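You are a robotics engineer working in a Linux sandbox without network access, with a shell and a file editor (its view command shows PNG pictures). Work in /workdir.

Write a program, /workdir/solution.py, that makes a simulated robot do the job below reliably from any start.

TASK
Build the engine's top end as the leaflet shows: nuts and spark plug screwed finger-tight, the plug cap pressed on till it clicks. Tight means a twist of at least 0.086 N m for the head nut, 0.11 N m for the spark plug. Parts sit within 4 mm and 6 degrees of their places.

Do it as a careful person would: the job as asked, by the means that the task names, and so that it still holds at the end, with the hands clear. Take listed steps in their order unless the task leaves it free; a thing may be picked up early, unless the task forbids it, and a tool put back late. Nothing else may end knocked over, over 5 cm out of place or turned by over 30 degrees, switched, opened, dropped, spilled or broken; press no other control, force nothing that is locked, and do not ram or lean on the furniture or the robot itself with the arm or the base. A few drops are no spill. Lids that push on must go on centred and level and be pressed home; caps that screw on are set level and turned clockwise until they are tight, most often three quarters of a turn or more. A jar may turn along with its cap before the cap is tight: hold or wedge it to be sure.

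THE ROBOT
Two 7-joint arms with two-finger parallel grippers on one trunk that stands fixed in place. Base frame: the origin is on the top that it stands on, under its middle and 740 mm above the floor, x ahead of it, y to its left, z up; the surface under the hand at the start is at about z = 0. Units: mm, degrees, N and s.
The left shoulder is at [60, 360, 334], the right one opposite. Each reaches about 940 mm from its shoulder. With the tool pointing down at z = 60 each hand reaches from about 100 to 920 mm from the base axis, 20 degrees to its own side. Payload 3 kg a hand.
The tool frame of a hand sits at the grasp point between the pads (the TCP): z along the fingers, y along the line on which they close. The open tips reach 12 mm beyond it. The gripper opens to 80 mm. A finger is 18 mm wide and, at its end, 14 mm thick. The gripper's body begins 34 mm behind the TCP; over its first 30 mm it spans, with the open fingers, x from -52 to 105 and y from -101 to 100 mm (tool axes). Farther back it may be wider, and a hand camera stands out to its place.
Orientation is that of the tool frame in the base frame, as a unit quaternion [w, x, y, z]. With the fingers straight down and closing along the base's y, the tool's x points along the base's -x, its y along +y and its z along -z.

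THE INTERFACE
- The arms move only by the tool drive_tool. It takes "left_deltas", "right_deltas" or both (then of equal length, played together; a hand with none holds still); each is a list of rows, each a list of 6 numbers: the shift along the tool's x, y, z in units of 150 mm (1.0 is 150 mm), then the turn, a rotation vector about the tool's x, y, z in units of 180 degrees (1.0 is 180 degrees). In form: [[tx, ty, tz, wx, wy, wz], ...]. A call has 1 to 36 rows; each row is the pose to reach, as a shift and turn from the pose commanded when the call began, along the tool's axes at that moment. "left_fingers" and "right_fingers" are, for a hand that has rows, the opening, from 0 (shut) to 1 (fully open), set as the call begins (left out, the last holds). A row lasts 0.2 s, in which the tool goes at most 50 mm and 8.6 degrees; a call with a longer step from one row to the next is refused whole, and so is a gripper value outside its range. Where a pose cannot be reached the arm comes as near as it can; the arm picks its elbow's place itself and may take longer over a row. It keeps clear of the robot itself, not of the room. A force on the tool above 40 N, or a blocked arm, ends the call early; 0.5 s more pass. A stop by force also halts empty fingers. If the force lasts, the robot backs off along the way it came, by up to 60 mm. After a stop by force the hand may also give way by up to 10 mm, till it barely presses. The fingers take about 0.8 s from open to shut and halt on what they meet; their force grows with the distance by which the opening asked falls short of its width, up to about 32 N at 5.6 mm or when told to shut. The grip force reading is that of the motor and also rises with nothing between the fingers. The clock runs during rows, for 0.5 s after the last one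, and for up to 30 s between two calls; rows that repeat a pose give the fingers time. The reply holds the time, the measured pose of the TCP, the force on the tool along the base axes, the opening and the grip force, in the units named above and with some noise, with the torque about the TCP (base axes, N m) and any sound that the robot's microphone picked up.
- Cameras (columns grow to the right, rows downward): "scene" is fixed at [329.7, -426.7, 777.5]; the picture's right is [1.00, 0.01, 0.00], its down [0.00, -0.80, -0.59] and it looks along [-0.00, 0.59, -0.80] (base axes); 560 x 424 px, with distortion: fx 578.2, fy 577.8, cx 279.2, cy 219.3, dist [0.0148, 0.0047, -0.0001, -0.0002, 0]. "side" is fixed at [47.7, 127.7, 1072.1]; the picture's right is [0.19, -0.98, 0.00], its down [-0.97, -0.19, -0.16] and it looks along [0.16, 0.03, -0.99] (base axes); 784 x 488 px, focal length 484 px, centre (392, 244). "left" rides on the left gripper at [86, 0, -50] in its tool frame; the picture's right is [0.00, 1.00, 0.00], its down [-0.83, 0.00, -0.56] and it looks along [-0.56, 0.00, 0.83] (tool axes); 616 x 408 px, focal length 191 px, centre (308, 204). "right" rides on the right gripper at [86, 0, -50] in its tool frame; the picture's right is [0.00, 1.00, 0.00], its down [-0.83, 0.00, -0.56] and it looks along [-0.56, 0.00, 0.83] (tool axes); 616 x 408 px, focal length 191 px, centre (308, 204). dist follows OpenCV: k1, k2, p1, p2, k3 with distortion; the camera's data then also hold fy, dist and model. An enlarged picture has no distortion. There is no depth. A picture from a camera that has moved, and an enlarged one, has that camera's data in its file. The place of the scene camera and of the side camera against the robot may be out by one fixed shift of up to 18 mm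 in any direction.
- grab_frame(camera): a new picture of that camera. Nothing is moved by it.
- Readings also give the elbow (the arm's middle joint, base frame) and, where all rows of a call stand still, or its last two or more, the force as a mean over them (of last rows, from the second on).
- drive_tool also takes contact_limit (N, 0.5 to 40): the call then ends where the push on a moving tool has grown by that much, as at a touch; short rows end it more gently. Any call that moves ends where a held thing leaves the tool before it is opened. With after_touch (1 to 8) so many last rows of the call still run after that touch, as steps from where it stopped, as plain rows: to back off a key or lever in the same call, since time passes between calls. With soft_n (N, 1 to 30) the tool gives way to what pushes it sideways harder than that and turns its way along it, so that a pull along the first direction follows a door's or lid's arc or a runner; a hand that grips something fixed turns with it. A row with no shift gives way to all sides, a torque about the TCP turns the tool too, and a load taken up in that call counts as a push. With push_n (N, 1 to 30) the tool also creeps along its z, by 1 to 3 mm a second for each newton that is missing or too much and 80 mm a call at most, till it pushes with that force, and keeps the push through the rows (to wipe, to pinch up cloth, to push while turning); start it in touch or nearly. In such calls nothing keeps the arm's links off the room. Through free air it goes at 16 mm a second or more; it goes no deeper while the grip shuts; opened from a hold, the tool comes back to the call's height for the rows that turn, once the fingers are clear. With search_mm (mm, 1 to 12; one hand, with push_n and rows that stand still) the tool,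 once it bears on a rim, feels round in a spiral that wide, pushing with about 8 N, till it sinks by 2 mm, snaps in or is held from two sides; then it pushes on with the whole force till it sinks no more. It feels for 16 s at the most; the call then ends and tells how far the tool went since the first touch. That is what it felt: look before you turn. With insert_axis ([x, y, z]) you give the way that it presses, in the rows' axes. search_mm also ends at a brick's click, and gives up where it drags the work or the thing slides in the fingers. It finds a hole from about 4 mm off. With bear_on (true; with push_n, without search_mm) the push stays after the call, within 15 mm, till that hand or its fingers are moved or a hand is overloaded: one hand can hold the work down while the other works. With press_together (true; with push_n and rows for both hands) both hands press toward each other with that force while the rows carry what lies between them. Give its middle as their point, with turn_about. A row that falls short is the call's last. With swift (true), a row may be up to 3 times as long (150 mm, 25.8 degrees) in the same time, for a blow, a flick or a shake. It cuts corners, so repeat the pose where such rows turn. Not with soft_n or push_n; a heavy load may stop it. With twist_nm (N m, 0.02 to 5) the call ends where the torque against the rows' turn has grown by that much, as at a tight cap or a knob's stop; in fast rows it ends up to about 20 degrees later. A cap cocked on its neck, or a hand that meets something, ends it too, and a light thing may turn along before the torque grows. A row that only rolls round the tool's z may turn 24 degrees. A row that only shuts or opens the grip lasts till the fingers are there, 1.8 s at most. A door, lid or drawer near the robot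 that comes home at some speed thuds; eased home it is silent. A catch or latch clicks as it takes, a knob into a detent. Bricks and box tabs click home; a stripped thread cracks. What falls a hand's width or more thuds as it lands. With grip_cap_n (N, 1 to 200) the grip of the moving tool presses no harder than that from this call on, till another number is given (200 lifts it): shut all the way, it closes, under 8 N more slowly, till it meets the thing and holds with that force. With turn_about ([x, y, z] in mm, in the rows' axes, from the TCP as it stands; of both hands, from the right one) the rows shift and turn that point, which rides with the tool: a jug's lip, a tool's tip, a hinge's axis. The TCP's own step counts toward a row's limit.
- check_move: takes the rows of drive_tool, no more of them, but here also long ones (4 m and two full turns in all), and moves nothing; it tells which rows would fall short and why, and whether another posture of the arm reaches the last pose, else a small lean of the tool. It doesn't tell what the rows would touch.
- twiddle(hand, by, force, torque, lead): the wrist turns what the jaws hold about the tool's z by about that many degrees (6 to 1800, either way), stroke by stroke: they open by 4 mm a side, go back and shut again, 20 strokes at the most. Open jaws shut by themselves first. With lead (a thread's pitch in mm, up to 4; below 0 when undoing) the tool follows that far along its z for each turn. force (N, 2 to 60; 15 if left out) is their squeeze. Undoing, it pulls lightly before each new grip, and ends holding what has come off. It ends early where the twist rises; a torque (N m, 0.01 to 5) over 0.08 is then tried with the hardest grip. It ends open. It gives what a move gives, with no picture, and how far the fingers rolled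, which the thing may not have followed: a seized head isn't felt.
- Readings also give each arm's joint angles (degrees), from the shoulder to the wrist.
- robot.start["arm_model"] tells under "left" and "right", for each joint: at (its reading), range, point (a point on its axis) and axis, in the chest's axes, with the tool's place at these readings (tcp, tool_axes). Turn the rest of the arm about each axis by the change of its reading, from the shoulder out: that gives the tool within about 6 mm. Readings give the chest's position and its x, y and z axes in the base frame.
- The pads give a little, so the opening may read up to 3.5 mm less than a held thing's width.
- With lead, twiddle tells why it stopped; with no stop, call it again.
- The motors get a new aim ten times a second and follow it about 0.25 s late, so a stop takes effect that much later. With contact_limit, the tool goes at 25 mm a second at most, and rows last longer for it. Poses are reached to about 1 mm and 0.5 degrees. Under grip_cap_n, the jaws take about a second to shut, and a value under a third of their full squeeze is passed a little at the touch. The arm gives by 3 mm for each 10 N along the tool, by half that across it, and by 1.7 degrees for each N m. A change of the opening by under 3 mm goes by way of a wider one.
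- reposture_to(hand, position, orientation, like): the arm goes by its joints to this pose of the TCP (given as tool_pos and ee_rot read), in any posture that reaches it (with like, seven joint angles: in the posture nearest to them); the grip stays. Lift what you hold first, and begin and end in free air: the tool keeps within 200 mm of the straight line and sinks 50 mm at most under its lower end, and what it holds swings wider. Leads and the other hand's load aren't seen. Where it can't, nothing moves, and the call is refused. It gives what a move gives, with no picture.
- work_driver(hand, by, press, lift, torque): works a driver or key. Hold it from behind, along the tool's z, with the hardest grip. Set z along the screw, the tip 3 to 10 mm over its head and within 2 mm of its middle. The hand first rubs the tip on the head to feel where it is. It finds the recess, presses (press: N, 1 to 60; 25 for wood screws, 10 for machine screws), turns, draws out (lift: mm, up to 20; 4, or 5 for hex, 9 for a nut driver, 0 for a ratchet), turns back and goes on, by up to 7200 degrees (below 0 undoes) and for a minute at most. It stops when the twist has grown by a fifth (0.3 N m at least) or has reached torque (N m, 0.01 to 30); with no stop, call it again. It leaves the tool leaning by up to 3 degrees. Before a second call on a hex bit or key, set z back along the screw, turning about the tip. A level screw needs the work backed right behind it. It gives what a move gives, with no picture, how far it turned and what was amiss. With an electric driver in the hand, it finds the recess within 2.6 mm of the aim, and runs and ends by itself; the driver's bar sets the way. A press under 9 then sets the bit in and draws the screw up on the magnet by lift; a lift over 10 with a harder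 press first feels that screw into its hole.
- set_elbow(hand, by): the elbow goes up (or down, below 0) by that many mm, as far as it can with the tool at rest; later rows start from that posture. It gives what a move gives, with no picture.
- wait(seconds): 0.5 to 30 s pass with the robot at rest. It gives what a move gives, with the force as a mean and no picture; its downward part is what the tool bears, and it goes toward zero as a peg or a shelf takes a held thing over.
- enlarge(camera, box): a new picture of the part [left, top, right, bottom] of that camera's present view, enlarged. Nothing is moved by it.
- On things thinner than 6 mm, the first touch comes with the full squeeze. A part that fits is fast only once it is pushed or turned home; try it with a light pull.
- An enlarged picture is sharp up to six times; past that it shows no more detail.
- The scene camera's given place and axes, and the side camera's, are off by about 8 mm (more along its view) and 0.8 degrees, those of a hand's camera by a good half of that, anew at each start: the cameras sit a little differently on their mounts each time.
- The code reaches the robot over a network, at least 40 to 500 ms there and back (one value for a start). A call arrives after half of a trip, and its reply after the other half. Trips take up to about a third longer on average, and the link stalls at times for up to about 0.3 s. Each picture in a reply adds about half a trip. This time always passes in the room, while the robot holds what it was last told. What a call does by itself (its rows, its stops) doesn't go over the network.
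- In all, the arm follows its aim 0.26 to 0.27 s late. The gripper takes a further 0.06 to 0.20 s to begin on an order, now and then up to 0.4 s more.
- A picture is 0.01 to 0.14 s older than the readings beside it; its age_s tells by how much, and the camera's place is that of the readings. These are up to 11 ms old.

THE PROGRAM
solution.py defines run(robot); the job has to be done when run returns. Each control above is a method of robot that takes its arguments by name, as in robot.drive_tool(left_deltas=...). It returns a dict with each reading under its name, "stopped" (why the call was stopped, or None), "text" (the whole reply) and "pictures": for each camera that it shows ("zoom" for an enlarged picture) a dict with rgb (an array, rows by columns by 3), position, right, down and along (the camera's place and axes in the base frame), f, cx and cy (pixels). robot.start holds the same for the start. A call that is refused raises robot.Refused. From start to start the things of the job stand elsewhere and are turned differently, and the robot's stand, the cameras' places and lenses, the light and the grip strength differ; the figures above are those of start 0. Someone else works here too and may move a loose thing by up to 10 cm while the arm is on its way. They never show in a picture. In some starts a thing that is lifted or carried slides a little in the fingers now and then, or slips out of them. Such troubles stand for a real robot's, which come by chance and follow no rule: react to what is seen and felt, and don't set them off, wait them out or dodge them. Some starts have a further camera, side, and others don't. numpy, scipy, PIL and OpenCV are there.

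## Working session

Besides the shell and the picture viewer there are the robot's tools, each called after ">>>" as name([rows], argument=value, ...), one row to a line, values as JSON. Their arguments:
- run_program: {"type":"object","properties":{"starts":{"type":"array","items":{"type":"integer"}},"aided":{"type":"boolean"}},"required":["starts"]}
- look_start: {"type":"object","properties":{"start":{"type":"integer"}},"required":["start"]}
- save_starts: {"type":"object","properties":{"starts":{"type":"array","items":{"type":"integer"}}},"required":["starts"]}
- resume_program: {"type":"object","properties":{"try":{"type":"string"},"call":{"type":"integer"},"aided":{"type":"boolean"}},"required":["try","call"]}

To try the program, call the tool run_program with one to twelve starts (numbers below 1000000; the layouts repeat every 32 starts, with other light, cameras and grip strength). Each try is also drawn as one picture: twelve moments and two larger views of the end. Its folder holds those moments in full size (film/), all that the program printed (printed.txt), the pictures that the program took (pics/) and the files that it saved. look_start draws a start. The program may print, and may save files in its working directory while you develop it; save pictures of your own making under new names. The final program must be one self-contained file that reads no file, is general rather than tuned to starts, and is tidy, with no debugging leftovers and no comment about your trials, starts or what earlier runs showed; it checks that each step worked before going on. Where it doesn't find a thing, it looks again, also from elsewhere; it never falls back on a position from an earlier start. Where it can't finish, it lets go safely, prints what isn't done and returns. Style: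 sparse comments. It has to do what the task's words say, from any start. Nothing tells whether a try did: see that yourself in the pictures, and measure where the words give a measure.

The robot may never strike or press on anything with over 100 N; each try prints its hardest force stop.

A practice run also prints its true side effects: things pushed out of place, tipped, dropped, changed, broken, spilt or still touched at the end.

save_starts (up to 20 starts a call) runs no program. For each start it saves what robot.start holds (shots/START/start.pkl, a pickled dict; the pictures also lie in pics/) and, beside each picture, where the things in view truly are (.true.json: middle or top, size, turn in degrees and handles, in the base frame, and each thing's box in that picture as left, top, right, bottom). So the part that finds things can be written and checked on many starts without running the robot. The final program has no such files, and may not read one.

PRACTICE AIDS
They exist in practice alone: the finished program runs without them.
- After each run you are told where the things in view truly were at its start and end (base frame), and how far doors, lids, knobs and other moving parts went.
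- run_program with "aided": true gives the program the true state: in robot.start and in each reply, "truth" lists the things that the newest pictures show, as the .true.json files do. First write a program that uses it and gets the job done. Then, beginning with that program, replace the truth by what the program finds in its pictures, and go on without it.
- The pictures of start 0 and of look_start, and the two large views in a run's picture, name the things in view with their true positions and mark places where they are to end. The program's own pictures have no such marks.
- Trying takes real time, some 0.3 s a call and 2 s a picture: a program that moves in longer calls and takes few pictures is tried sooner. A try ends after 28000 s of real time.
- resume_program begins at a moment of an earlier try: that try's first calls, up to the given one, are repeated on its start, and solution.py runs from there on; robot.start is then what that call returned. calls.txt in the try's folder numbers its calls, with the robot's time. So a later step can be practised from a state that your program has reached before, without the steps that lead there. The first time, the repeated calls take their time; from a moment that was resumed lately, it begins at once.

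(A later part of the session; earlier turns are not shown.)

```bash
cd /workdir; for s in 258 271; do echo == $s; sed -n '/DROP /,$p' runs/038_start$s/log.txt | grep -v "in hand\|checkpoint\|  sits\|host\|survey \[" | sed 's/np.float64//g' | cut -c1-150 | awk -v s=$s 's==258 && NR<=60 || s==271 {print}' | grep -v twiddle | head -150; done
```

```text
== 258
[142 233s p21] DROP dowel [ 94.35 -65.67  41.65]
[146 238s p21] TROUBLE the dowel slipped out of the fingers
[152 248s p22] inspect dowel [0.17 0.17 0.15] [ 0. -0. 33.] 0.58 [0.26 0.12 0.09 0.07 0.11 0.12 0.1  0.1  0.1  0.11 0.09 0.07]
[158 258s p23] inspect dowel [-0.05  0.19 -0.09] [ 0. -0. -0.] 0.79 [0.61 0.79 0.55 0.21 0.18 0.17 0.15 0.14 0.15 0.16 0.22 0.24]
[163 270s p24] inspect dowel [ 0.16  0.18 -0.15] [ 0. -0. -1.] 0.61 [0.61 0.58 0.42 0.19 0.27 0.45 0.26 0.21 0.22 0.25 0.31 0.45]
[163 270s p24] search dowel [ 94.59 -66.12 106.02]
[166 277s p24] astray from the route [ 35.8  -1.9  -5.5 110.7 -20.8  76.8 -84.7] [-40 -10   0 110   0  80 -40]
[186 311s p27] examined dowel [ 78.22 -94.6    4.97] 2 [('dowel', (0.56), 89), ('dowel', (0.54), 91), ('dowel', (0.2), 0), ('dowel', (0.16), 90)]
[193 325s p29] examined dowel [ 78.22 -94.6    4.97] 2 [('dowel', (1.05), 90), ('dowel', (0.18), 0), ('dowel', (0.1), 91), ('dowel', (0.01), 0)]
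[193 325s p29] found dowel 1.05 [ 75.3  -93.5    4.89] 90.32 None
[193 325s p29] searched [(-111.0, -12.0, 8.0, 0, 0.87), (75.0, -93.0, 5.0, 90, 1.05)] cpu 81
[193 325s p29] take dowel right 0.00 [-0.  0. 16.] 24 [-111.19  -11.62    0.06] 0.00
[200 340s p29] astray from the route [ 36.   -1.4   9.  124.3   1.   57.2  66.9] [ 92.54   1.55 -19.12 128.91   0.66  49.64 103.  ]
[201 342s p29] astray from the route [ 42.5   0.   16.7 126.8   0.8  53.2  85.1] [ 92.54   1.55 -19.12 128.91   0.66  49.64 103.  ]
[202 344s p29] astray from the route [ 45.9   0.8  20.4 127.9   0.4  51.2  94. ] [ 92.54   1.55 -19.12 128.91   0.66  49.64 103.  ]
[202 344s p29] the right arm does not keep to its way
[202 344s p29] take dowel left 0.00 [-0.  0. 16.] 24 [-111.19  -11.62    0.06] 0.00
[217 368s p30] confirm dowel [0.95 0.95] [ 0.84 -1.35 -0.03]
[220 372s p31] confirm dowel [1.12] [-0.   -0.24 -0.04]
[222 375s p31] gripped 9.30 [0.2  0.68 0.79] [-0.28  0.13 15.62]
[271 432s p32] fed 0 -0.03 [ -0.12  -0.25 -47.03] [1.67 0.88 0.93]
[278 442s p33] inspect dowel [-0.03  0.25 -0.12] [ 0. -0.  5.] 0.53 [0.3  0.47 0.35 0.28 0.25 0.41 0.53 0.41 0.19 0.09 0.05 0.05]
[283 452s p34] inspect dowel [0.06 0.25 0.14] [ 0. -0.  1.] 1.60 [0.88 1.41 1.6  0.42 0.27 0.4  0.48 0.35 0.17 0.11 0.12 0.1 ]
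[283 452s p34] truth [(' dowel', -23.0, 23.0, 101.0, -20.0, 0), (' dowel', 75.0, -94.0, 5.0, 152.0, 90)]
[283 452s p34] ===== dowel real 532 cpu 86 mem 228
[283 452s p34] TROUBLE no hand gets at the dowel
[288 470s p35] inspect dowel [ 0.25 -0.15 -0.17] [ 0.  0. -1.] 0.48 [0.48 0.13 0.09 0.08 0.17 0.27 0.18 0.08 0.09 0.21 0.21 0.26]
[293 483s p36] inspect dowel [0.07 0.09 0.08] [ 0.  0. 39.] 0.61 [0.51 0.19 0.15 0.14 0.21 0.27 0.23 0.14 0.11 0.22 0.24 0.28]
[295 486s p37] inspect dowel [0.43 0.12 0.12] [ 0.  0. -1.] 0.56 [0.56 0.27 0.27 0.39 0.47 0.5  0.42 0.28 0.18 0.22 0.22 0.26]
[295 486s p37] search dowel [ 75.3  -93.5    4.89]
[307 507s p40] examined dowel [ 75.19 -93.58   4.93] 2 [('dowel', (0.91), 89), ('dowel', (0.21), 93), ('dowel', (0.12), 0), ('dowel', (0.12), 93)]
[307 507s p40] found dowel 0.68 [ 75.95 -93.81   3.67] 89.23 None
[307 507s p40] searched [(76.0, -94.0, 4.0, 89, 0.68)] cpu 97
[307 507s p40] TROUBLE no hand gets at the dowel
[311 519s p41] inspect dowel [ 0.07  0.02 -0.01] [ 0.  0. -1.] 0.48 [0.48 0.17 0.08 0.07 0.08 0.14 0.25 0.19 0.08 0.06 0.05 0.05]
[316 531s p42] inspect dowel [-0.1   0.32  0.08] [ 0.  0. 39.] 0.72 [0.52 0.23 0.15 0.14 0.15 0.17 0.23 0.22 0.14 0.11 0.13 0.13]
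[321 540s p43] inspect dowel [-0.03  0.18 -0.1 ] [ 0.  0. 39.] 0.70 [0.61 0.25 0.17 0.17 0.23 0.27 0.27 0.24 0.19 0.22 0.25 0.28]
[321 540s p43] search dowel [ 75.95 -93.81   3.67]
[336 564s p46] examined dowel [ 160.69 -133.35    5.15] 2 []
[343 578s p48] examined dowel [ 75.16 -93.35   5.01] 2 [('dowel', (0.65), 91), ('dowel', (0.58), 88), ('dowel', (0.57), 89), ('dowel', (0.41), 91)]
[355 599s p51] examined dowel [ 75.02 -75.54   5.03] 2 [('dowel', (1.05), 91), ('dowel', (0.17), 90), ('dowel', (0.11), 0), ('dowel', (-0.11), 89)]
[364 619s p53] examined dowel [ 75.02 -75.54   5.03] 2 [('dowel', (0.94), 89), ('dowel', (0.41), 0), ('dowel', (0.33), 0), ('dowel', (0.28), 94)]
[392 649s p57] examined dowel [-103.89  275.87    4.86] 0 []
[426 749s p63] examined dowel [  77.48 -300.86   37.09] 2 [('dowel', (0.19), 89), ('dowel', (0.14), 90), ('dowel', (0.14), 91), ('dowel', (0.11), 90)]
[433 766s p65] examined dowel [  43.44 -300.82   37.13] 2 [('dowel', (0.3), 90), ('dowel', (0.24), 90), ('dowel', (0.24), 90), ('dowel', (0.15), 95)]
[433 766s p65] examined dowel [-56.54 113.5    4.61] 0 []
[443 788s p67] examined dowel [-270.82 -226.12    5.09] 2 []
[449 802s p69] examined dowel [-265.75 -170.5     5.05] 2 []
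[482 859s p74] examined dowel [-260.3  -125.93    5.01] 2 []
[491 878s p76] examined dowel [  47.63 -301.63   38.25] 2 [('dowel', (0.18), 90), ('dowel', (0.15), 92), ('dowel', (0.09), 91), ('dowel', (0.09), 90)]
[498 893s p78] examined dowel [  74.13 -301.6    37.46] 2 [('dowel', (0.31), 91), ('dowel', (0.22), 91), ('dowel', (0.13), 90), ('dowel', (0.11), 91)]
[509 913s p80] examined dowel [-104.03  182.49    5.04] 2 [('dowel', (0.17), 93), ('dowel', (0.03), 90), ('dowel', (0.01), 90), ('dowel', 0.0, 90)]
[509 913s p80] searched [] cpu 202
[509 913s p80] search dowel None
[571 1040s p89] examined dowel [-56.52 211.4    5.15] 1 [('dowel', (0.42), 93), ('dowel', (0.21), 90), ('dowel', (-0.02), 91)]
[580 1055s p90] REFUSED reposture_to was refused: it found no way there; nothing moved {'position': array([244.52, 389.58, 147.41]), 'like': array([  
[582 1057s p90] REFUSED reposture_to was refused: it found no way there; nothing moved {'position': array([244.52, 389.58, 147.41]), 'like': array([  
[584 1058s p90] REFUSED reposture_to was refused: it found no way there; nothing moved {'position': array([244.52, 389.58, 147.41]), 'like': array([  
[586 1059s p90] REFUSED reposture_to was refused: it found no way there; nothing moved {'position': array([244.52, 389.58, 147.41]), 'like': array([  
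[589 1062s p91] examined dowel [-101.87  212.44    4.53] 2 [('dowel', (0.24), 91), ('dowel', (0.17), 90), ('dowel', (0.08), 90), ('dowel', (0.07), 93)
== 271
[407 798s p48] DROP head [ 78.79 301.62  63.61]
[411 804s p48] TROUBLE the head slipped out of the fingers
[420 821s p49] inspect head [-0.07 -0.18  0.08] [0.  0.5 8. ] 0.13 [0.09 0.08 0.06 0.07 0.08 0.06 0.06 0.12 0.13 0.13 0.13 0.08]
[425 833s p50] inspect head [ 0.07 -0.06  0.03] [-0.5 -0.5 33. ] 0.15 [-0.05 -0.04  0.06  0.08  0.09  0.11  0.08  0.   -0.03 -0.05 -0.09 -0.05]
[425 833s p50] search head [ 78.01 302.8  130.5 ]
[431 840s p51] found head 0.93 [ 91.22 302.21  12.28] 0.00 None
[431 840s p51] searched [(91.0, 302.0, 12.0, 0, 0.93)] cpu 161
[431 840s p51] take head left 0.00 [ 0.  0. 17.] 80 [ 91.22 302.21   0.28] 0.00
[439 861s p52] confirm head [0.86 0.86] [ 0.25 -0.69 -0.35]
[442 866s p53] confirm head [0.68] [-0.01 -0.09  0.17]
[444 870s p53] gripped 66.10 [ 0.01 -1.25  2.52] [-0.26 -0.15 17.37]
[465 905s p54] fed 0 0.22 [ -0.4    0.32 -36.78] [0.85 1.9  5.8 ]
[470 914s p55] inspect head [-0.01  0.01  0.  ] [-0.5 -1.  -0. ] 1.69 [1.61 1.69 1.61 1.47 1.11 0.84 0.74 0.63 0.4  0.32 0.27 0.23]
[470 914s p55] truth [('r head', -0.0, -1.0, 182.0, 90.0, 0)]
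[470 914s p55] ===== nut real 1132 cpu 164 mem 229
[470 914s p55] take nut right 0.00 [ 0.  0. 17.] 27 [ -76.19 -202.4    -0.59] 0.00
[480 937s p56] confirm nut [0.98 0.98] [ 1.81  1.58 -0.03]
[483 942s p57] confirm nut [0.78] [-0.04 -0.03  0.08]
[485 946s p57] gripped 12.80 [-0.23 -0.33 -0.78] [ 0.64  0.69 17.81]
[486 947s p57] DROP nut [ -74.35 -202.62   43.56]
[490 953s p57] TROUBLE the nut slipped out of the fingers
[499 968s p58] inspect nut [-0.32  0.06  0.2 ] [ 1.  -0.5  1. ] 0.56 [ 0.56  0.56  0.56  0.48  0.4   0.4   0.35  0.14 -0.02 -0.07 -0.03]
[503 978s p59] inspect nut [0.43 0.25 0.36] [-0.5 -1.  -1. ] 0.25 [ 0.25  0.25  0.17 -0.02 -0.18 -0.32 -0.46 -0.55 -0.46 -0.28 -0.13]
[503 978s p59] search nut [ -75.4  -201.51  109.76]
[510 989s p60] found nut 0.97 [ -75.92 -204.53    8.49] 0.00 None
[510 989s p60] searched [(-80.0, -124.0, 8.0, 0, 0.99), (85.0, -360.0, 9.0, 0, 0.97), (140.0, -126.0, 9.0, 0, 0.89), (-76.0, -205.0, 8.0, 0, 0.97)] cp
[510 989s p60] take nut right 0.00 [ 0.  0. 17.] 27 [ -79.72 -124.05   -0.56] 0.00
[516 1007s p61] confirm nut [0.94 0.94] [ 1.71  1.56 -0.01]
[519 1012s p62] confirm nut [0.72] [ 0.13 -0.01  0.11]
[521 1015s p62] gripped 12.40 [-0.43 -0.43  0.62] [ 0.32 -0.5  17.22]
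[538 1038s p63] fed 0 -0.76 [-0.14 -0.31 -7.76] [-0.68 -1.99  5.28]
[547 1200s p64] inspect nut [-0.25  0.07  0.02] [-0.  -0.5 -0. ] 1.79 [1.77 1.79 1.75 1.67 1.23 0.95 0.68 0.19 0.01 0.05 0.14]
[547 1200s p64] truth [('ad nut', 140.0, -126.0, 10.0, 169.0, 0), ('ad nut', -76.0, -204.0, 10.0, 57.0, 0), ('ad nut', 84.0, -361.0, 10.0, 51.0, 0), (
[547 1200s p64] ===== nut real 1440 cpu 170 mem 229
[547 1200s p64] take nut right 0.00 [-0.  0. 17.] 27 [  84.68 -360.45   -0.45] 0.00
[552 1213s p65] confirm nut [1.03 1.03] [-0.2   1.99 -0.01]
[555 1218s p66] confirm nut [0.81] [ 0.07 -0.14  0.29]
[557 1221s p66] gripped 12.80 [-0.58  0.01  0.38] [ 0.45 -0.23 17.93]
[573 1244s p67] fed 0 -0.18 [ 0.43  0.25 -7.18] [-0.77 -1.98  4.41]
[581 1404s p68] inspect nut [-0.28 -0.31  0.08] [-1.  1. -1.] 1.33 [ 1.33  1.3   1.26  1.16  0.74  0.29 -0.08 -0.36 -0.25 -0.06  0.07]
[581 1404s p68] truth [('ad nut', 140.0, -126.0, 10.0, 169.0, 0), ('ad nut', -76.0, -204.0, 10.0, 57.0, 0), ('ad nut', 24.0, -23.0, 203.0, -11.0, 0), 
[581 1404s p68] ===== nut real 1623 cpu 172 mem 229
[581 1404s p68] take nut right 0.00 [ 0.  0. 17.] 27 [ 140.07 -125.82   -0.48] 0.00
[586 1417s p69] confirm nut [1.07 1.07] [ 1.72  0.3  -0.02]
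[589 1422s p70] confirm nut [0.8] [-0.08  0.05  0.18]
[591 1425s p70] gripped 12.50 [ 0.73  0.12 -0.29] [ 0.32 -0.43 16.99]
[610 1452s p71] fed 0 -0.27 [-0.36 -1.06 -7.27] [-1.67 -1.99  5.29]
[615 1473s p72] inspect nut [-0.16 -0.13  0.07] [1.  0.5 1. ] 0.50 [ 0.5   0.5   0.5   0.48  0.42  0.33  0.28  0.15 -0.01 -0.07 -0.07]
[617 1478s p73] inspect nut [-0.33 -0.34 -0.34] [-1. -1.  4.] 0.34 [ 0.17  0.18  0.26  0.31  0.33  0.34  0.16 -0.07 -0.33 -0.45 -0.24]
[617 1478s p73] search nut [-23. -23. 202.]
[666 1591s p81] examined nut [-166.23  -94.97    7.73] 2 [('nut', (0.82), 92), ('nut', (0.21), 93), ('nut', (0.15), 0), ('nut', (0.15), 94)]
[666 1591s p81] found nut 0.82 [-166.45  -94.82    7.87] 92.12 None
[666 1591s p81] searched [(-76.0, -205.0, 8.0, 0, 0.97), (-166.0, -95.0, 8.0, 92, 0.82)] cpu 252
[666 1591s p81] take nut right 0.00 [ 0. -0. 17.] 27 [ -75.92 -204.53   -0.51] 0.00
[671 1602s p82] confirm nut [0.95 0.95] [ 2.02  1.73 -0.04]
[674 1607s p83] confirm nut [0.81] [-0.02 -0.07  0.23]
[676 1610s p83] gripped 12.60 [ 0.33 -0.19  0.79] [ 0.01  0.96 16.89]
[692 1633s p84] fed 0 -0.14 [ 1.38 -0.56 -7.14] [ 1.64 -0.93  5.36]
[700 1794s p85] inspect nut [ 0.26 -0.35  0.13] [-0.5  0.  -0. ] 1.14 [1.14 1.14 1.13 0.9  0.73 0.48 0.12 0.02 0.12 0.27 0.32]
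[700 1794s p85] truth [('ad nut', -166.0, -95.0, 8.0, -125.0, 90), ('ad nut', -22.0, -23.0, 203.0, 47.0, 0), ('ad nut', 24.0, -23.0, 203.0, -11.0, 0),
[700 1794s p85] ===== nut real 2148 cpu 254 mem 253
[700 1794s p85] take nut right 18.51 [-9.39  3.28  8.81] 32 [-159.05  -99.93    8.2 ] 92.12
[705 1834s p86] confirm nut [0.9 0.9] [ 0.15  0.1  -0.03]
[708 1838s p87] confirm nut [1.04] [ 0.02  0.06 -0.35]
[710 1842s p87] gripped 17.90 [-1.16 -0.43  0.26] [-1.85 -9.07 10.03]
[722 1858s p88] set down [-133.21 -184.98    6.65] [ 0.97 -0.32  4.48]
[724 1861s p88] take nut right 18.51 [-10.13   3.68   8.78] 32 [-132.4  -184.47    7.37] 92.12
[727 1894s p89] confirm nut [0.88 0.88] [-0.2  -0.61  0.05]
[730 1898s p90] confirm nut [1.12] [-0.07  0.07 -0.37]
[732 1902s p90] gripped 17.90 [ 0.27 -0.32  0.78] [-1.72 -8.79 10.93]
[747 1927s p91] set down [  18.71 -369.29    6.31] [-0.69 -0.41  3.56]
[749 1930s p91] take nut left 2.67 [-7.58  4.25  8.86] 32 [  19.51 -368.79    7.37] 92.12
[757 1978s p92] confirm nut [1. 1.] [-0.9  -0.22 -0.05]
[760 1983s p93] confirm nut [0.88] [ 0.21 -0.01  0.26]
[762 1986s p93] gripped 17.80 [-0.05 -0.5   2.9 ] [-0.22  8.2   9.03]
[774 2002s p94] set down [ -21.25 -269.74    7.66] [ 0.44 -0.33  3.75]
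[776 2005s p94] take nut left 2.67 [-7.58  4.25  8.86] 32 [ -21.25 -269.74    7.37] 92.12
[779 2038s p95] confirm nut [1.03 1.03] [ 0.31 -0.07 -0.23]
[782 2043s p96] confirm nut [0.95] [-0.02  0.04 -0.05]
[784 2046s p96] gripped 17.60 [-0.56 -0.73  0.55] [-0.76  8.43  8.45]
[796 2062s p97] set down [  19.26 -369.19    7.55] [0.17 0.02 3.12]
[798 2065s p97] take nut left 2.67 [-7.58  4.25  8.86] 32 [  19.26 -369.19    7.37] 92.12
[801 2098s p98] confirm nut [1.01 1.01] [ 0.12 -0.56 -0.25]
[804 2103s p99] confirm nut [0.89] [0.11 0.03 0.15]
[806 2106s p99] gripped 17.50 [-0.03 -0.08  0.72] [-0.69  8.51  8.9 ]
[818 2122s p100] set down [ -20.8  -269.75    7.44] [-1.77  1.98  5.3 ]
[820 2125s p100] take nut left 2.67 [-7.58  4.25  8.86] 32 [ -20.8  -269.75    7.37] 92.12
[823 2158s p101] confirm nut [1.01 1.01] [ 0.42 -0.4  -0.19]
[826 2162s p102] confirm nut [0.95] [ 0.01  0.15 -0.11]
[828 2166s p102] gripped 17.90 [ 0.93 -1.12  0.  ] [-0.88  8.39  8.83]
[839 2181s p103] set down [  19.83 -369.13    7.7 ] [ 0.41 -1.99  2.64]
[841 2184s p103] take nut left 2.67 [-7.58  4.25  8.86] 32 [  19.83 -369.13    7.37] 92.12
[844 2216s p104] confirm nut [0.98 0.98] [ 0.84 -0.55 -0.22]
[847 2221s p105] confirm nut [0.84] [-0.03 -0.01 -0.02]
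[849 2224s p105] gripped 17.90 [ 1.01 -0.29  0.54] [-0.12  8.5   8.99]
[861 2240s p106] set down [ -19.42 -269.25    7.78] [-0.11  0.52  2.89]
[863 2244s p106] take nut left 2.67 [-7.58  4.25  8.86] 32 [ -19.42 -269.25    7.37] 92.12
[866 2277s p107] confirm nut [1.01 1.01] [-0.15  0.06 -0.25]
[869 2282s p108] confirm nut [0.9] [-0.1   0.08 -0.23]
[871 2285s p108] gripped 17.70 [ 0.49  0.02 -0.21] [-0.66  7.78  9.38]
[883 2301s p109] set down [  19.21 -370.17    7.34] [-0.64  0.37  3.23]
[885 2304s p109] take nut left 2.67 [-7.58  4.25  8.86] 32 [  19.21 -370.17    7.37] 92.12
[888 2336s p110] confirm nut [0.99 0.99] [ 1.88 -0.01 -0.28]
[891 2341s p111] confirm nut [0.91] [ 0.36 -0.12  0.45]
[893 2344s p111] gripped 17.70 [-0.34 -0.63  0.63] [-0.63  8.23  8.45]
[905 2360s p112] set down [ -19.67 -270.37    7.74] [0.45 0.06 2.81]
[907 2363s p112] take nut left 2.67 [-7.58  4.25  8.86] 32 [ -19.67 -270.37    7.37] 92.12
[910 2396s p113] confirm nut [1.01 1.01] [ 0.2   0.02 -0.15]
[913 2400s p114] confirm nut [0.95] [ 0.09 -0.    0.11]
[915 2404s p114] gripped 17.80 [-0.25 -0.04  0.31] [-0.08  8.23  9.21]
[927 2420s p115] set down [  19.24 -370.05    8.02] [-1.02 -0.41  2.77]
[929 2423s p115] take nut left 2.67 [-7.58  4.25  8.86] 32 [  19.24 -370.05    7.37] 92.12
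[932 2456s p116] confirm nut [1. 1.] [ 0.38 -0.42 -0.27]
[935 2460s p117] confirm nut [0.87] [0.16 0.05 0.25]
[937 2463s p117] gripped 17.70 [-0.22  0.19  0.47] [-0.6   8.21  8.91]
[949 2479s p118] set down [ -20.64 -270.97    7.17] [-0.16 -0.09  3.54]
[951 2483s p118] take nut left 2.67 [-7.58  4.25  8.86] 32 [ -20.64 -270.97    7.37] 92.12
[954 2515s p119] confirm nut [1.03 1.03] [-0.07  0.15 -0.22]
[957 2520s p120] confirm nut [0.89] [-0.1  -0.14 -0.03]
[959 2524s p120] gripped 17.70 [-0.26  0.61  0.54] [-0.56  6.78 10.  ]
[972 2541s p121] set down [  20.19 -371.67    7.06] [-1.37  0.3   4.64]
[974 2544s p121] TROUBLE the nut could not be picked up
[974 2544s p121] take nut left 2.67 [-7.58  4.25  8.86] 32 [  20.19 -371.67    7.37] 92.12
[977 2577s p122] confirm nut [0.98 0.98] [ 0.8  -0.12 -0.18]
[980 2582s p123] confirm nut [0.87] [ 0.35 -0.11  0.29]
[982 2585s p123] gripped 17.80 [ 0.43  0.2  -0.56] [-1.12  7.01  8.39]
[995 2602s p124] set down [ -19.78 -271.41    7.42] [-0.44  2.22  4.99]
[997 2606s p124] take nut left 2.67 [-7.58  4.25  8.86] 32 [ -19.78 -271.41    7.37] 92.12
[1000 2638s p125] confirm nut [0.97 0.97] [ 0.41 -0.32 -0.22]
[1003 2643s p126] confirm nut [0.91] [0.04 0.03 0.  ]
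[1005 2646s p126] gripped 17.90 [-0.44 -0.48 -0.61] [-0.83  6.71  8.87]
[1021 2667s p127] set down [  19.3  -371.72    7.76] [-0.57 -1.21  3.79]
[1023 2671s p127] take nut left 2.67 [-7.58  4.25  8.86] 32 [  19.3  -371.72    7.37] 92.12
[1026 2704s p128] confirm nut [0.99 0.99] [ 0.33 -0.52 -0.24]
[1029 2708s p129] confirm nut [0.8] [ 0.03  0.05 -0.08]
[1031 2712s p129] gripped 17.80 [-0.27  0.09 -0.31] [-0.91  6.51  7.58]
[1042 2727s p130] set down [ -20.54 -271.35    7.39] [-0.85  0.87  3.18]
[1044 2730s p130] take nut left 2.67 [-7.58  4.25  8.86] 32 [ -20.54 -271.35    7.37] 92.12
[1047 2762s p131] confirm nut [1. 1.] [ 0.38 -0.79 -0.22]
[1050 2767s p132] confirm nut [0.93] [ 0.01  0.1  -0.16]
[1052 2770s p132] gripped 17.70 [-0.95 -0.33  0.98] [-0.25  6.56  8.1 ]
[1064 2786s p133] set down [  20.9  -371.94    7.8 ] [-0.38 -1.7   3.42]
[1066 2790s p133] take nut left 2.67 [-7.58  4.25  8.86] 32 [  20.9  -371.94    7.37] 92.12
[1069 2823s p134] confirm nut [1.03 1.03] [ 0.29 -0.35 -0.15]
[1071 2827s p134] blocked [ 0.98 -2.77 -0.88] [0.62 0.8  0.02]
[1072 2829s p134] take nut left 1.65 [-7.18  4.14  8.91] 32 [  21.19 -372.3     7.21] 91.64
[1078 2874s p135] confirm nut [0.96 0.96] [-0.55  0.19 -0.  ]
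[1081 2878s p136] confirm nut [0.94] [-0.06  0.02  0.07]
[1083 2882s p136] gripped 17.50 [0.92 0.2  0.82] [ 0.27 -8.89  8.06]
[1096 2899s p137] set down [ -20.4  -268.94    7.15] [-1.41  1.15  5.87]
```

```bash
cd /workdir && wc -l src/* && cat src/80_grip*
```

```text
    92 src/10_geom.py
    81 src/20_kin.py
    75 src/30_room.py
   210 src/40_arm.py
    91 src/50_shape.py
   169 src/55_parts.py
   254 src/60_view.py
   191 src/70_cell.py
   267 src/75_find.py
   172 src/80_grip.py
   234 src/85_hands.py
   326 src/90_job.py
    13 src/95_run.py
  2175 total
HOVER = 70.0
ANY, SQUARE = range(0, 360, 30), range(0, 360, 90)


class Grip:
    """A way to hold a thing: the tool's pose in the thing's frame, and the width between the fingers."""

    def __init__(self, pose, width, opening):
        self.pose, self.width, self.opening = pose, width, opening


class Planner:
    """Chooses the arm and the grip with which a thing is taken and put elsewhere."""

    def __init__(self, cell):
        self.cell = cell
        self.barred = []

    def allowed(self, arm, tool):
        return not any(arm is other and norm(tool.p - pose.p) < 25 and norm(rotvec(tool.R.T @ pose.R)) < 25 for other, pose in self.barred)

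    def round_about(self, thing):
        room = self.cell.solids((thing, "bench")) + [s for arm in self.cell.arms for s in arm.base]
        return [s for s in room if s.distance(thing.middle) < 350]

    @staticmethod
    def hand_room(room, way, opening):
        tips = gap(room, np.array([p.at(finger_skin(opening)) for p in way]), most=20).min() + 1
        return min(tips, gap(room, np.array([p.at(HAND_SKIN) for p in way]), most=20).min()) if tips > 0 else tips

    def grips(self, thing, lean, scant):
        """The grips of this lean, either way, that leave the hand room, each with a penalty, best first."""
        kind, found = thing.kind, []
        room = self.round_about(thing)
        lowest = min(1.5, thing.pose.at(kind.corners)[:, 2].max() - 3)
        for hold in kind.scant_holds if scant else kind.holds:
            if lean > hold.most_lean or hold.roll and thing.pose.tilt < 60:
                continue
            for yaw, signed in itertools.product(hold.yaws, {lean, -lean}):
                tool = thing.pose @ hold.tool(yaw, signed)
                slant = (tool @ Pose(R=DOWN)).tilt
                if slant > 82 or abs(tool.R[2, 1]) > 0.1 + 0.4 * (lean == 0):
                    continue
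                for opening in (min(80, hold.width + 14), hold.width + 7):
                    raised = max(0, max(lowest, 0) - tool.at(finger_skin(opening))[:, 2].min())
                    tool += Z * raised
                    hull, skin = tool.at(HAND_HULL), tool.local(thing.pose.at(kind.skin))
                    missed = raised and skin[abs(skin[:, 0]) < 9, 2].min(initial=99) > 11
                    if missed or hull[:, 2].min() < 4 or gap(room, hull, most=5) < 2 or gap(HAND, skin, most=5) < 1:
                        break
                    clear = self.hand_room(room, [tool + Z * h for h in (0, 15, 40, HOVER)], opening)
                    if clear > 2:
                        penalty = hold.penalty + 1.5 * lean + slant + 300 / clear - 15 + 30 * (opening < hold.width + 10)
                        found.append((penalty, Grip(thing.pose.inv @ tool, hold.width, opening)))
                        break
        return sorted(found, key=lambda f: f[0])

    def placing(self, arm, thing, grip, goals, memo):
        """The best of some goals, each a penalty and a thing's poses from first to last, for a grip: (cost, goal) or None."""
        best = None
        shell = np.vstack([HAND_SKIN, finger_skin(min(80, grip.width + 8))])
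        for penalty, goal in goals:
            if best and penalty + 60 > best[0]:
                break
            tools = [p @ grip.pose for p in goal]
            key = (arm.side, *(tools[-1].p / 3).round(), *(tools[-1].R * 8).round().ravel())
            if key not in memo:
                way = [tools[0].toward(tools[-1], k) for k in (0, 0.5, 0.8, 1)]
                clear = arm.hand_gap(way, shell, (thing, "bench"), False).min()
                free = clear > 0.5 and tools[-1].at(HAND_HULL)[:, 2].min() > 4 and tools[-1].at(shell)[:, 2].min() > -1
                plan = free and self.cell.plan(arm, tools, grip.pose.local(thing.kind.skin))
                memo[key] = plan and plan[0] + 4 * max(0, 10 - clear)
            if memo[key] and (best is None or memo[key] + penalty < best[0]):
                best = memo[key] + penalty, goal
        return best

    def choose(self, thing, goals, most_lean=180, arms=None, scant=False):
        """The best (arm, grip, goal) for taking a thing to one of some goals, or None."""
        options, memo = [], {}
        for lean in range(0, most_lean + 1, 5 if scant else 10):
            for penalty, grip in self.grips(thing, lean, scant):
                if options and (penalty > min(o[1] for o in options) + 25 or len(options) > 15):
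                    break
                tool = thing.pose @ grip.pose
                for arm in arms or self.cell.ready:
                    taking = self.allowed(arm, tool) and self.cell.plan(arm, [tool + Z * HOVER, tool])
                    placing = taking and self.placing(arm, thing, grip, goals, memo)
                    if placing:
                        options.append((penalty + taking[0] + placing[0], penalty, arm, grip, placing[1]))
            if options and min(o[1] for o in options) < 3.5 * lean + 50:
                break
        return min(options, key=lambda o: o[0])[2:] if options else None

    def clearings(self, thing, rest=Pose()):
        """Goals that set a thing down on the emptiest places of the bench."""
        cell = self.cell
        spots = cell.engine.at(grid((-240, 160), (-380, 330), 20))
        room = cell.solids(("bench", thing)) + [s for arm in cell.arms for s in arm.base]
        tall = [s for s in room if s.distance(s.pose.p * vec(1, 1, 0) + 65 * Z) < 25 or s.pose.p[2] > 65]
        if thing.kind.top > 40:
            tall += [post(5, 0, 70, *other.middle[:2]) for other in cell.things if other is not thing]
        clear = gap(room, spots[:, None] + 10 * Z, most=150) - thing.kind.size / 2
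        far = norm(spots - thing.middle, axis=1)
        cost = 3 * np.maximum(45 - clear, 0) + 150 - gap(tall, spots[:, None] + 50 * Z, most=150) + 0.05 * far
        cost[(clear < 15) | (far < 40)] = np.inf
        goals = []
        while len(goals) < 60 and np.isfinite(cost.min()):
            spot, penalty = spots[cost.argmin()], cost.min()
            goals += [(penalty, [upright(spot + Z * h, yaw) @ rest for h in (40, 0)]) for yaw in ANY]
            cost[norm(spots - spot, axis=1) < 110] = np.inf
        return goals

    def removal(self, thing, scant=False):
        """How to stand a thing on a free place or, if that takes too much of a turn, to lay it there."""
        rest = thing.kind.laid(turn(Y, 90)) if thing.pose.tilt > 135 else Pose()
        choice = self.choose(thing, self.clearings(thing, rest), scant=scant)
        if not choice and 60 < thing.pose.tilt <= 135:
            choice = self.choose(thing, self.clearings(thing, thing.kind.laid(thing.pose.R)), scant=scant)
        return choice

    def liftable(self, thing, slant=80, scant=False):
        return bool(self.choose(thing, [(0, [thing.pose + Z * HOVER] * 2)], int(thing.pose.tilt + slant), scant=scant))

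    def blockers(self, thing):
        """The loose things that keep the hands from a thing."""
        cell = self.cell
        others = sorted((t for t in cell.things if t is not thing), key=lambda t: norm(t.middle - thing.middle))
        near = [t for t in others if norm(t.middle - thing.middle) < 250]

        def free_without(gone):
            with cell.supposing([t for t in cell.things if t not in gone]):
                return self.liftable(thing) or self.liftable(thing, scant=True)

        if not free_without(near):
            return []
        for other in near[::-1]:
            if free_without([t for t in near if t is not other]):
                near.remove(other)
        return near

    def dragging(self, thing):
        """How to draw a thing, with the fingertips on top of it, to where it can be gripped: (arm, tool, shift) or None."""
        cell, room = self.cell, self.round_about(thing)
        skin = thing.pose.at(thing.kind.skin)
        top = np.r_[thing.middle[:2], skin[:, 2].max() + 12]
        for length, bearing in itertools.product((35, 60, 85, 110), ANY):
            shift = turn(Z, bearing) @ X * length
            if gap(room, skin + Z + np.linspace(0.15, 1, 7)[:, None, None] * shift).min() < min(5, gap(room, skin + Z)):
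                continue
            with cell.supposing([t for t in cell.things if t is not thing]):
                if not self.liftable(Thing(thing.kind, thing.pose + 0.8 * shift), 20):
                    continue
            for lean, yaw, arm in itertools.product((0, 15, -15, 30, -30), range(0, 360, 15), cell.ready):
                tool = hand_pose(top, yaw, lean)
                way = [tool + Z * HOVER, tool, tool + shift / 2, tool + shift, tool + shift + Z * HOVER]
                if self.allowed(arm, tool) and self.hand_room(room, way, 0) > 6 and cell.plan(arm, way):
                    return arm, tool, shift
        return None

    def pressing(self, gasket):
        """How to bear on a seated gasket's rim, past the studs, with both fingertips: (arm, tool) or None."""
        room = self.round_about(gasket)
        for yaws, (lean, back) in itertools.product(((0,), (90, 270, 180)), ((60, 13), (70, 7), (50, 20), (40, 27))):
            for yaw, flip, arm in itertools.product(yaws, (0, 180), self.cell.ready):
                tool = gasket.pose @ upright((0, 0, 0), yaw) @ hand_pose((-back, 0, 0), 0, -lean) @ upright((0, 0, 0), flip)
                tool += Z * (gasket.pose.p[2] + gasket.kind.top - tool.at(finger_skin(0))[:, 2].min())
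                way = [tool + Z * h for h in (HOVER, 40, 20, 0)]
                if self.allowed(arm, tool) and self.hand_room(room, way, 70) > 2 and self.cell.plan(arm, way[::3]):
                    return arm, tool
        return None
```

```bash
cd /workdir && cat src/85_hands* src/95_run*
```

```text
SIDE_STIFFNESS, DOWN_STIFFNESS, TWIST_GIVE = 6.6, 3.0, 1.7
LEVEL = vec(1, 1, 0)
WIPE = [(r * turn(Z, 327 * r) @ X, 0.8 * r * np.sin(k / 2)) for k, r in enumerate(np.sqrt(0.3 * np.arange(1, 32)))]


class Hands:
    """What the hands do with one thing: take it, feed it in, put it down or draw it aside."""

    def __init__(self, cell, finder, planner):
        self.cell, self.finder, self.planner = cell, finder, planner

    def hover(self, arm, tool, opening):
        """Brings the hand over a pose; False, and that pose is not chosen again, if it does not get there."""
        arm.grip(opening)
        try:
            self.cell.go(arm, [tool + Z * HOVER, tool])
            return True
        except Failed as trouble:
            log(trouble)
            self.planner.barred.append((arm, tool))
            return False

    def descend(self, arm, tool):
        arm.move(tool + Z * 40)
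        arm.move(tool, 5, contact_limit=6)
        if norm(arm.pose.p - tool.p) < 3:
            return True
        log("blocked", arm.pose.p - tool.p, arm.force)
        self.planner.barred.append((arm, tool))
        arm.move(tool + Z * HOVER)
        return False

    def touch(self, arm, push, depth):
        """Lowers the empty hand by small steps till it bears with `push`; False if it meets nothing within `depth`."""
        arm.weigh()
        for _ in range(int(depth / 0.7)):
            if arm.force[2] > push:
                return True
            arm.shift(-0.7 * Z)
        return False

    def seize(self, arm, thing, grip):
        if arm.pose.at(finger_skin(arm.opening))[:, 2].min() > thing.pose.at(thing.kind.corners)[:, 2].max() - 2:
            self.touch(arm, 2, 4)
        arm.grip(0)
        held = arm.pose.inv @ thing.pose
        log("gripped", arm.opening, arm.force, held.p)
        if abs(arm.opening - grip.width) > 4.5:
            self.planner.barred.append((arm, arm.pose))
            arm.grip(grip.opening)
            arm.shift(Z * HOVER)
            self.cell.lost.append((thing.kind, thing.middle))
            self.finder.missed.append(thing)
            raise Failed(f"the {thing.kind.name} was not gripped")
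        arm.thing, arm.held, arm.width = thing, held + Y * (grip.pose.inv.p - held.p)[1], arm.opening

    def check_place(self, arm, thing, views, reach):
        """Looks whether a thing still lies as was planned for; if not, backs off and finds it again."""
        kind, planned = thing.kind, thing.pose
        views.insert(0, self.cell.look(arm, thing.middle, 1.1 * kind.size + 20))
        there = self.finder.confirm(thing, views, reach)
        moved = norm(thing.pose.at(kind.skin) - planned.at(kind.skin), axis=1).max()
        if there and moved < 4 + kind.size / 50:
            return True
        log("moved", there, moved)
        if not reach:
            arm.shift(Z * HOVER)
        if not there:
            self.cell.things.remove(thing)
            self.finder.search(kind, thing.middle, [self.cell.look(arm)])
        return False

    def take(self, arm, thing, grip):
        """Picks a thing up. False if it turns out to lie otherwise than was planned for."""
        views = []
        log("take", thing.kind.name, arm.side, (thing.pose @ grip.pose @ Pose(R=DOWN)).tilt, grip.pose.p, grip.opening, self.cell.engine.local(thing.pose.p), thing.pose.tilt)
        if not (self.hover(arm, thing.pose @ grip.pose, grip.opening) and self.check_place(arm, thing, views, 8)
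                and self.descend(arm, thing.pose @ grip.pose) and self.check_place(arm, thing, views, 0)):
            return False
        arm.move(thing.pose @ grip.pose, 10)
        self.cell.things.remove(thing)
        self.seize(arm, thing, grip)
        arm.shift(Z * 45, 10)
        return True

    def measure(self, arm):
        """Finds how the held thing sits in the fingers, and gives the view of it."""
        kind, tool, held = arm.thing.kind, arm.pose, arm.held
        whole = self.cell.look(arm, (tool @ held).p + Z * (kind.top / 2 - 8), kind.size + 40)
        view = self.cell.screened(whole)
        spread = (1, 0.5, 1, 2, 3, 3 if kind.period else 0.05)

        def fitted(start):
            x = adjust(kind.shape, [view], lambda x, _: tool @ nudged(start, x, np.zeros(3)), spread, (1.5, 0.8, 0.4, 0.25, 0.2))
            pose = nudged(start, x, np.zeros(3))
            return match(kind.shape, [view], [tool @ pose], 0.3)[0] / kind.usual, pose

        fit, arm.held = fitted(held)
        log("in hand", arm.held.p - held.p, rotvec(arm.held.R @ held.R.T), fit, arm.opening)
        if fit < SURE:
            sag = -tool.R[2]
            slid, pose = max((fitted(nudged(held, np.r_[drop * sag, 0, swing, 0], np.zeros(3)))
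                              for drop in (0, 3, 6) for swing in (0, -7, 7, -14, 14)), key=lambda f: f[0])
            log("  slid?", pose.p - held.p, rotvec(pose.R @ held.R.T), slid)
            if slid > fit + 0.15:
                arm.held = pose
        note(view, kind.name, tool @ arm.held)
        return whole

    def lower(self, arm, floor, push):
        """Lowers the held thing, giving way to the sides, till its foot is at the height `floor` or it bears with `push`."""
        calm = 0
        for _ in range(150):
            foot, force = arm.carried.p, arm.force
            if force[2] > push or foot[2] < floor + 0.4:
                break
            twist = arm.read("ft_torque")[2] - np.cross(foot - arm.pose.p, force)[2] / 1000
            side = force * LEVEL / SIDE_STIFFNESS * (norm(force[:2]) > 1.5)
            calm = 0 if force[2] > 1.8 else min(calm, 5) if side.any() else calm + 1
            far = calm > 7 and foot[2] - floor > 3
            down = min(foot[2] - floor, 8 * (calm - 7), 30) if far else np.clip((push + 1 - force[2]) / DOWN_STIFFNESS, 0.5, 1.2)
            step = np.r_[side - down * Z, 0, 0, TWIST_GIVE * twist * (abs(twist) > 0.08)]
            stopped = arm.move(nudged(arm.aim, step, foot), 1.5, **{"contact_limit": push + 1} if far else {})["stopped"]
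            if stopped:
                calm = 0
            trace(arm, "lower", down, stopped)

    def resists(self, arm):
        """Whether the held thing stays where it is under a light pull."""
        start, height = arm.aim, arm.pose.p[2]
        arm.shift(Z * (arm.force[2] + 3) / DOWN_STIFFNESS)
        for _ in range(3):
            if arm.force[2] < -2.5 or arm.pose.p[2] > height + 2:
                break
            arm.shift(0.7 * Z)
        held = arm.force[2] < -2.5
        log("pull", held, arm.force, arm.pose.p[2] - height)
        arm.move(start)
        return held

    def wipe(self, arm, goal, push):
        """Takes the held thing, as it bears on something, a short step toward a pose.

        It slides there; but a slim, tall thing would swing in the fingers, so that hops.
        """
        kind, now, aimed = arm.thing.kind, arm.carried, arm.aim @ arm.held
        hops = kind.top > 40 and kind.size < 100
        miss = (goal.p - now.p) * LEVEL
        step = (now.p - aimed.p) * LEVEL + miss * min(1, (2.5 if hops else 1.2) / (norm(miss) + 1e-6))
        spin = wrap(now.yaw - aimed.yaw) + np.clip(wrap(goal.yaw - now.yaw), -0.7, 0.7)
        there = nudged(arm.aim, np.r_[step + Z * (arm.force[2] - push - 1) / DOWN_STIFFNESS, 0, 0, spin * (kind.period > 60)], aimed.p)
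        up = Z * (arm.force[2] / DOWN_STIFFNESS + 1.2)
        arm.drive([arm.row(pose) for pose in [arm.aim + up, arm.aim + up, there + up, there + up] * int(hops) + [there]])

    def feed(self, arm, seat, stop, push):
        """Feeds the held thing down till its foot is at the height `stop`, wiping round where it catches; False if it fails."""
        line, bottom = (arm.aim @ arm.held).p, arm.engine.p[2] + stop
        caught, anchor, ways = np.inf, None, []
        for count in range(130):
            self.lower(arm, bottom - (0 if seat.slides else 3), push)
            now = arm.carried
            short, astray = now.p[2] - bottom, norm((now.p - line)[:2])
            if astray > 5.5 or seat.pitch and short < -2.5:
                log("astray", short, now.p - line)
                return False
            if short < seat.slack or seat.pitch and short < 1.8 and count % 3 == 0 and self.resists(arm):
                log("fed", count, short, (now.p - line) @ turn(Z, arm.pose.yaw), arm.force)
                return True
            if now.p[2] < caught - 1.5:
                log("caught", count, short, (now.p - line) @ turn(Z, arm.pose.yaw), arm.force)
                caught, anchor, ways = now.p[2], arm.aim @ arm.held, list(WIPE)
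            if not ways:
                break
            shift, spin = ways.pop(0)
            self.wipe(arm, Pose(anchor.p + shift, turn(Z, spin) @ anchor.R), push)
            trace(arm, "wipe", 0, None)
        log("not fed", short)
        return False

    def let_go(self, arm):
        thing = arm.thing
        thing.pose, arm.thing = arm.carried, None
        arm.grip(arm.opening + (8 if thing.kind.size < 80 else 14))
        return thing

    def set_down(self, arm, goal):
        self.cell.go(arm, [pose @ arm.held.inv for pose in goal])
        self.measure(arm)
        arm.move((goal[-1] + Z * 6) @ arm.held.inv, 10)
        arm.weigh()
        self.lower(arm, goal[-1].p[2] - 5, 2.5)
        log("set down", arm.engine.local(arm.carried.p), arm.force)
        thing = self.let_go(arm)
        thing.pose = goal[-1] + (thing.pose.p - goal[-1].p) * LEVEL
        self.cell.things.append(thing)
        arm.shift(Z * HOVER)

    def drag(self, arm, thing, tool, shift):
        """Draws a thing along the bench with the shut fingers pressing on its top."""
        planned = thing.pose.p
        log("drag", thing.kind.name, arm.side, (tool @ Pose(R=DOWN)).tilt, self.cell.engine.local(planned), shift)
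        if not (self.hover(arm, tool, 30) and self.check_place(arm, thing, [], 8)):
            return
        tool += thing.pose.p - planned
        arm.grip(0)
        if not self.descend(arm, tool + 4 * Z):
            return
        if self.touch(arm, 10, 12):
            start = arm.pose.p
            arm.shift(shift, 4, contact_limit=25)
            log("dragged", arm.pose.p - start, arm.force)
            thing.pose += (arm.pose.p - start) * LEVEL
        arm.shift(Z * HOVER, 10)
        arm.grip(40)
        self.check_place(arm, thing, [], 20)

    def relocate(self, thing, depth=0):
        """Does one thing toward getting a part into the open: moves it, or what is in the way. False if nothing can be done."""
        planner = self.planner
        choice = planner.removal(thing)
        if not choice and depth < 2 and any(self.relocate(other, depth + 1) for other in planner.blockers(thing)):
            return True
        choice = choice or planner.removal(thing, scant=True)
        if choice:
            arm, grip, goal = choice
            if self.take(arm, thing, grip):
                self.set_down(arm, goal)
            return True
        way = planner.dragging(thing)
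        if way:
            self.drag(way[0], thing, *way[1:])
        return bool(way)


def run(robot):
    job = Job(robot)
    try:
        prepare(job.cell)
        job.finder.find_leaflet()
        job.finder.survey()
        job.build()
    except Failed as trouble:
        print(f"Stopped: {trouble}.")
    finally:
        job.finish()
    left = [seat.kind.name for seat in LEAFLET_STEPS[len(job.built):]]
    print(f"Not done: {', '.join(left)}." if left else "The top end is built.")
```

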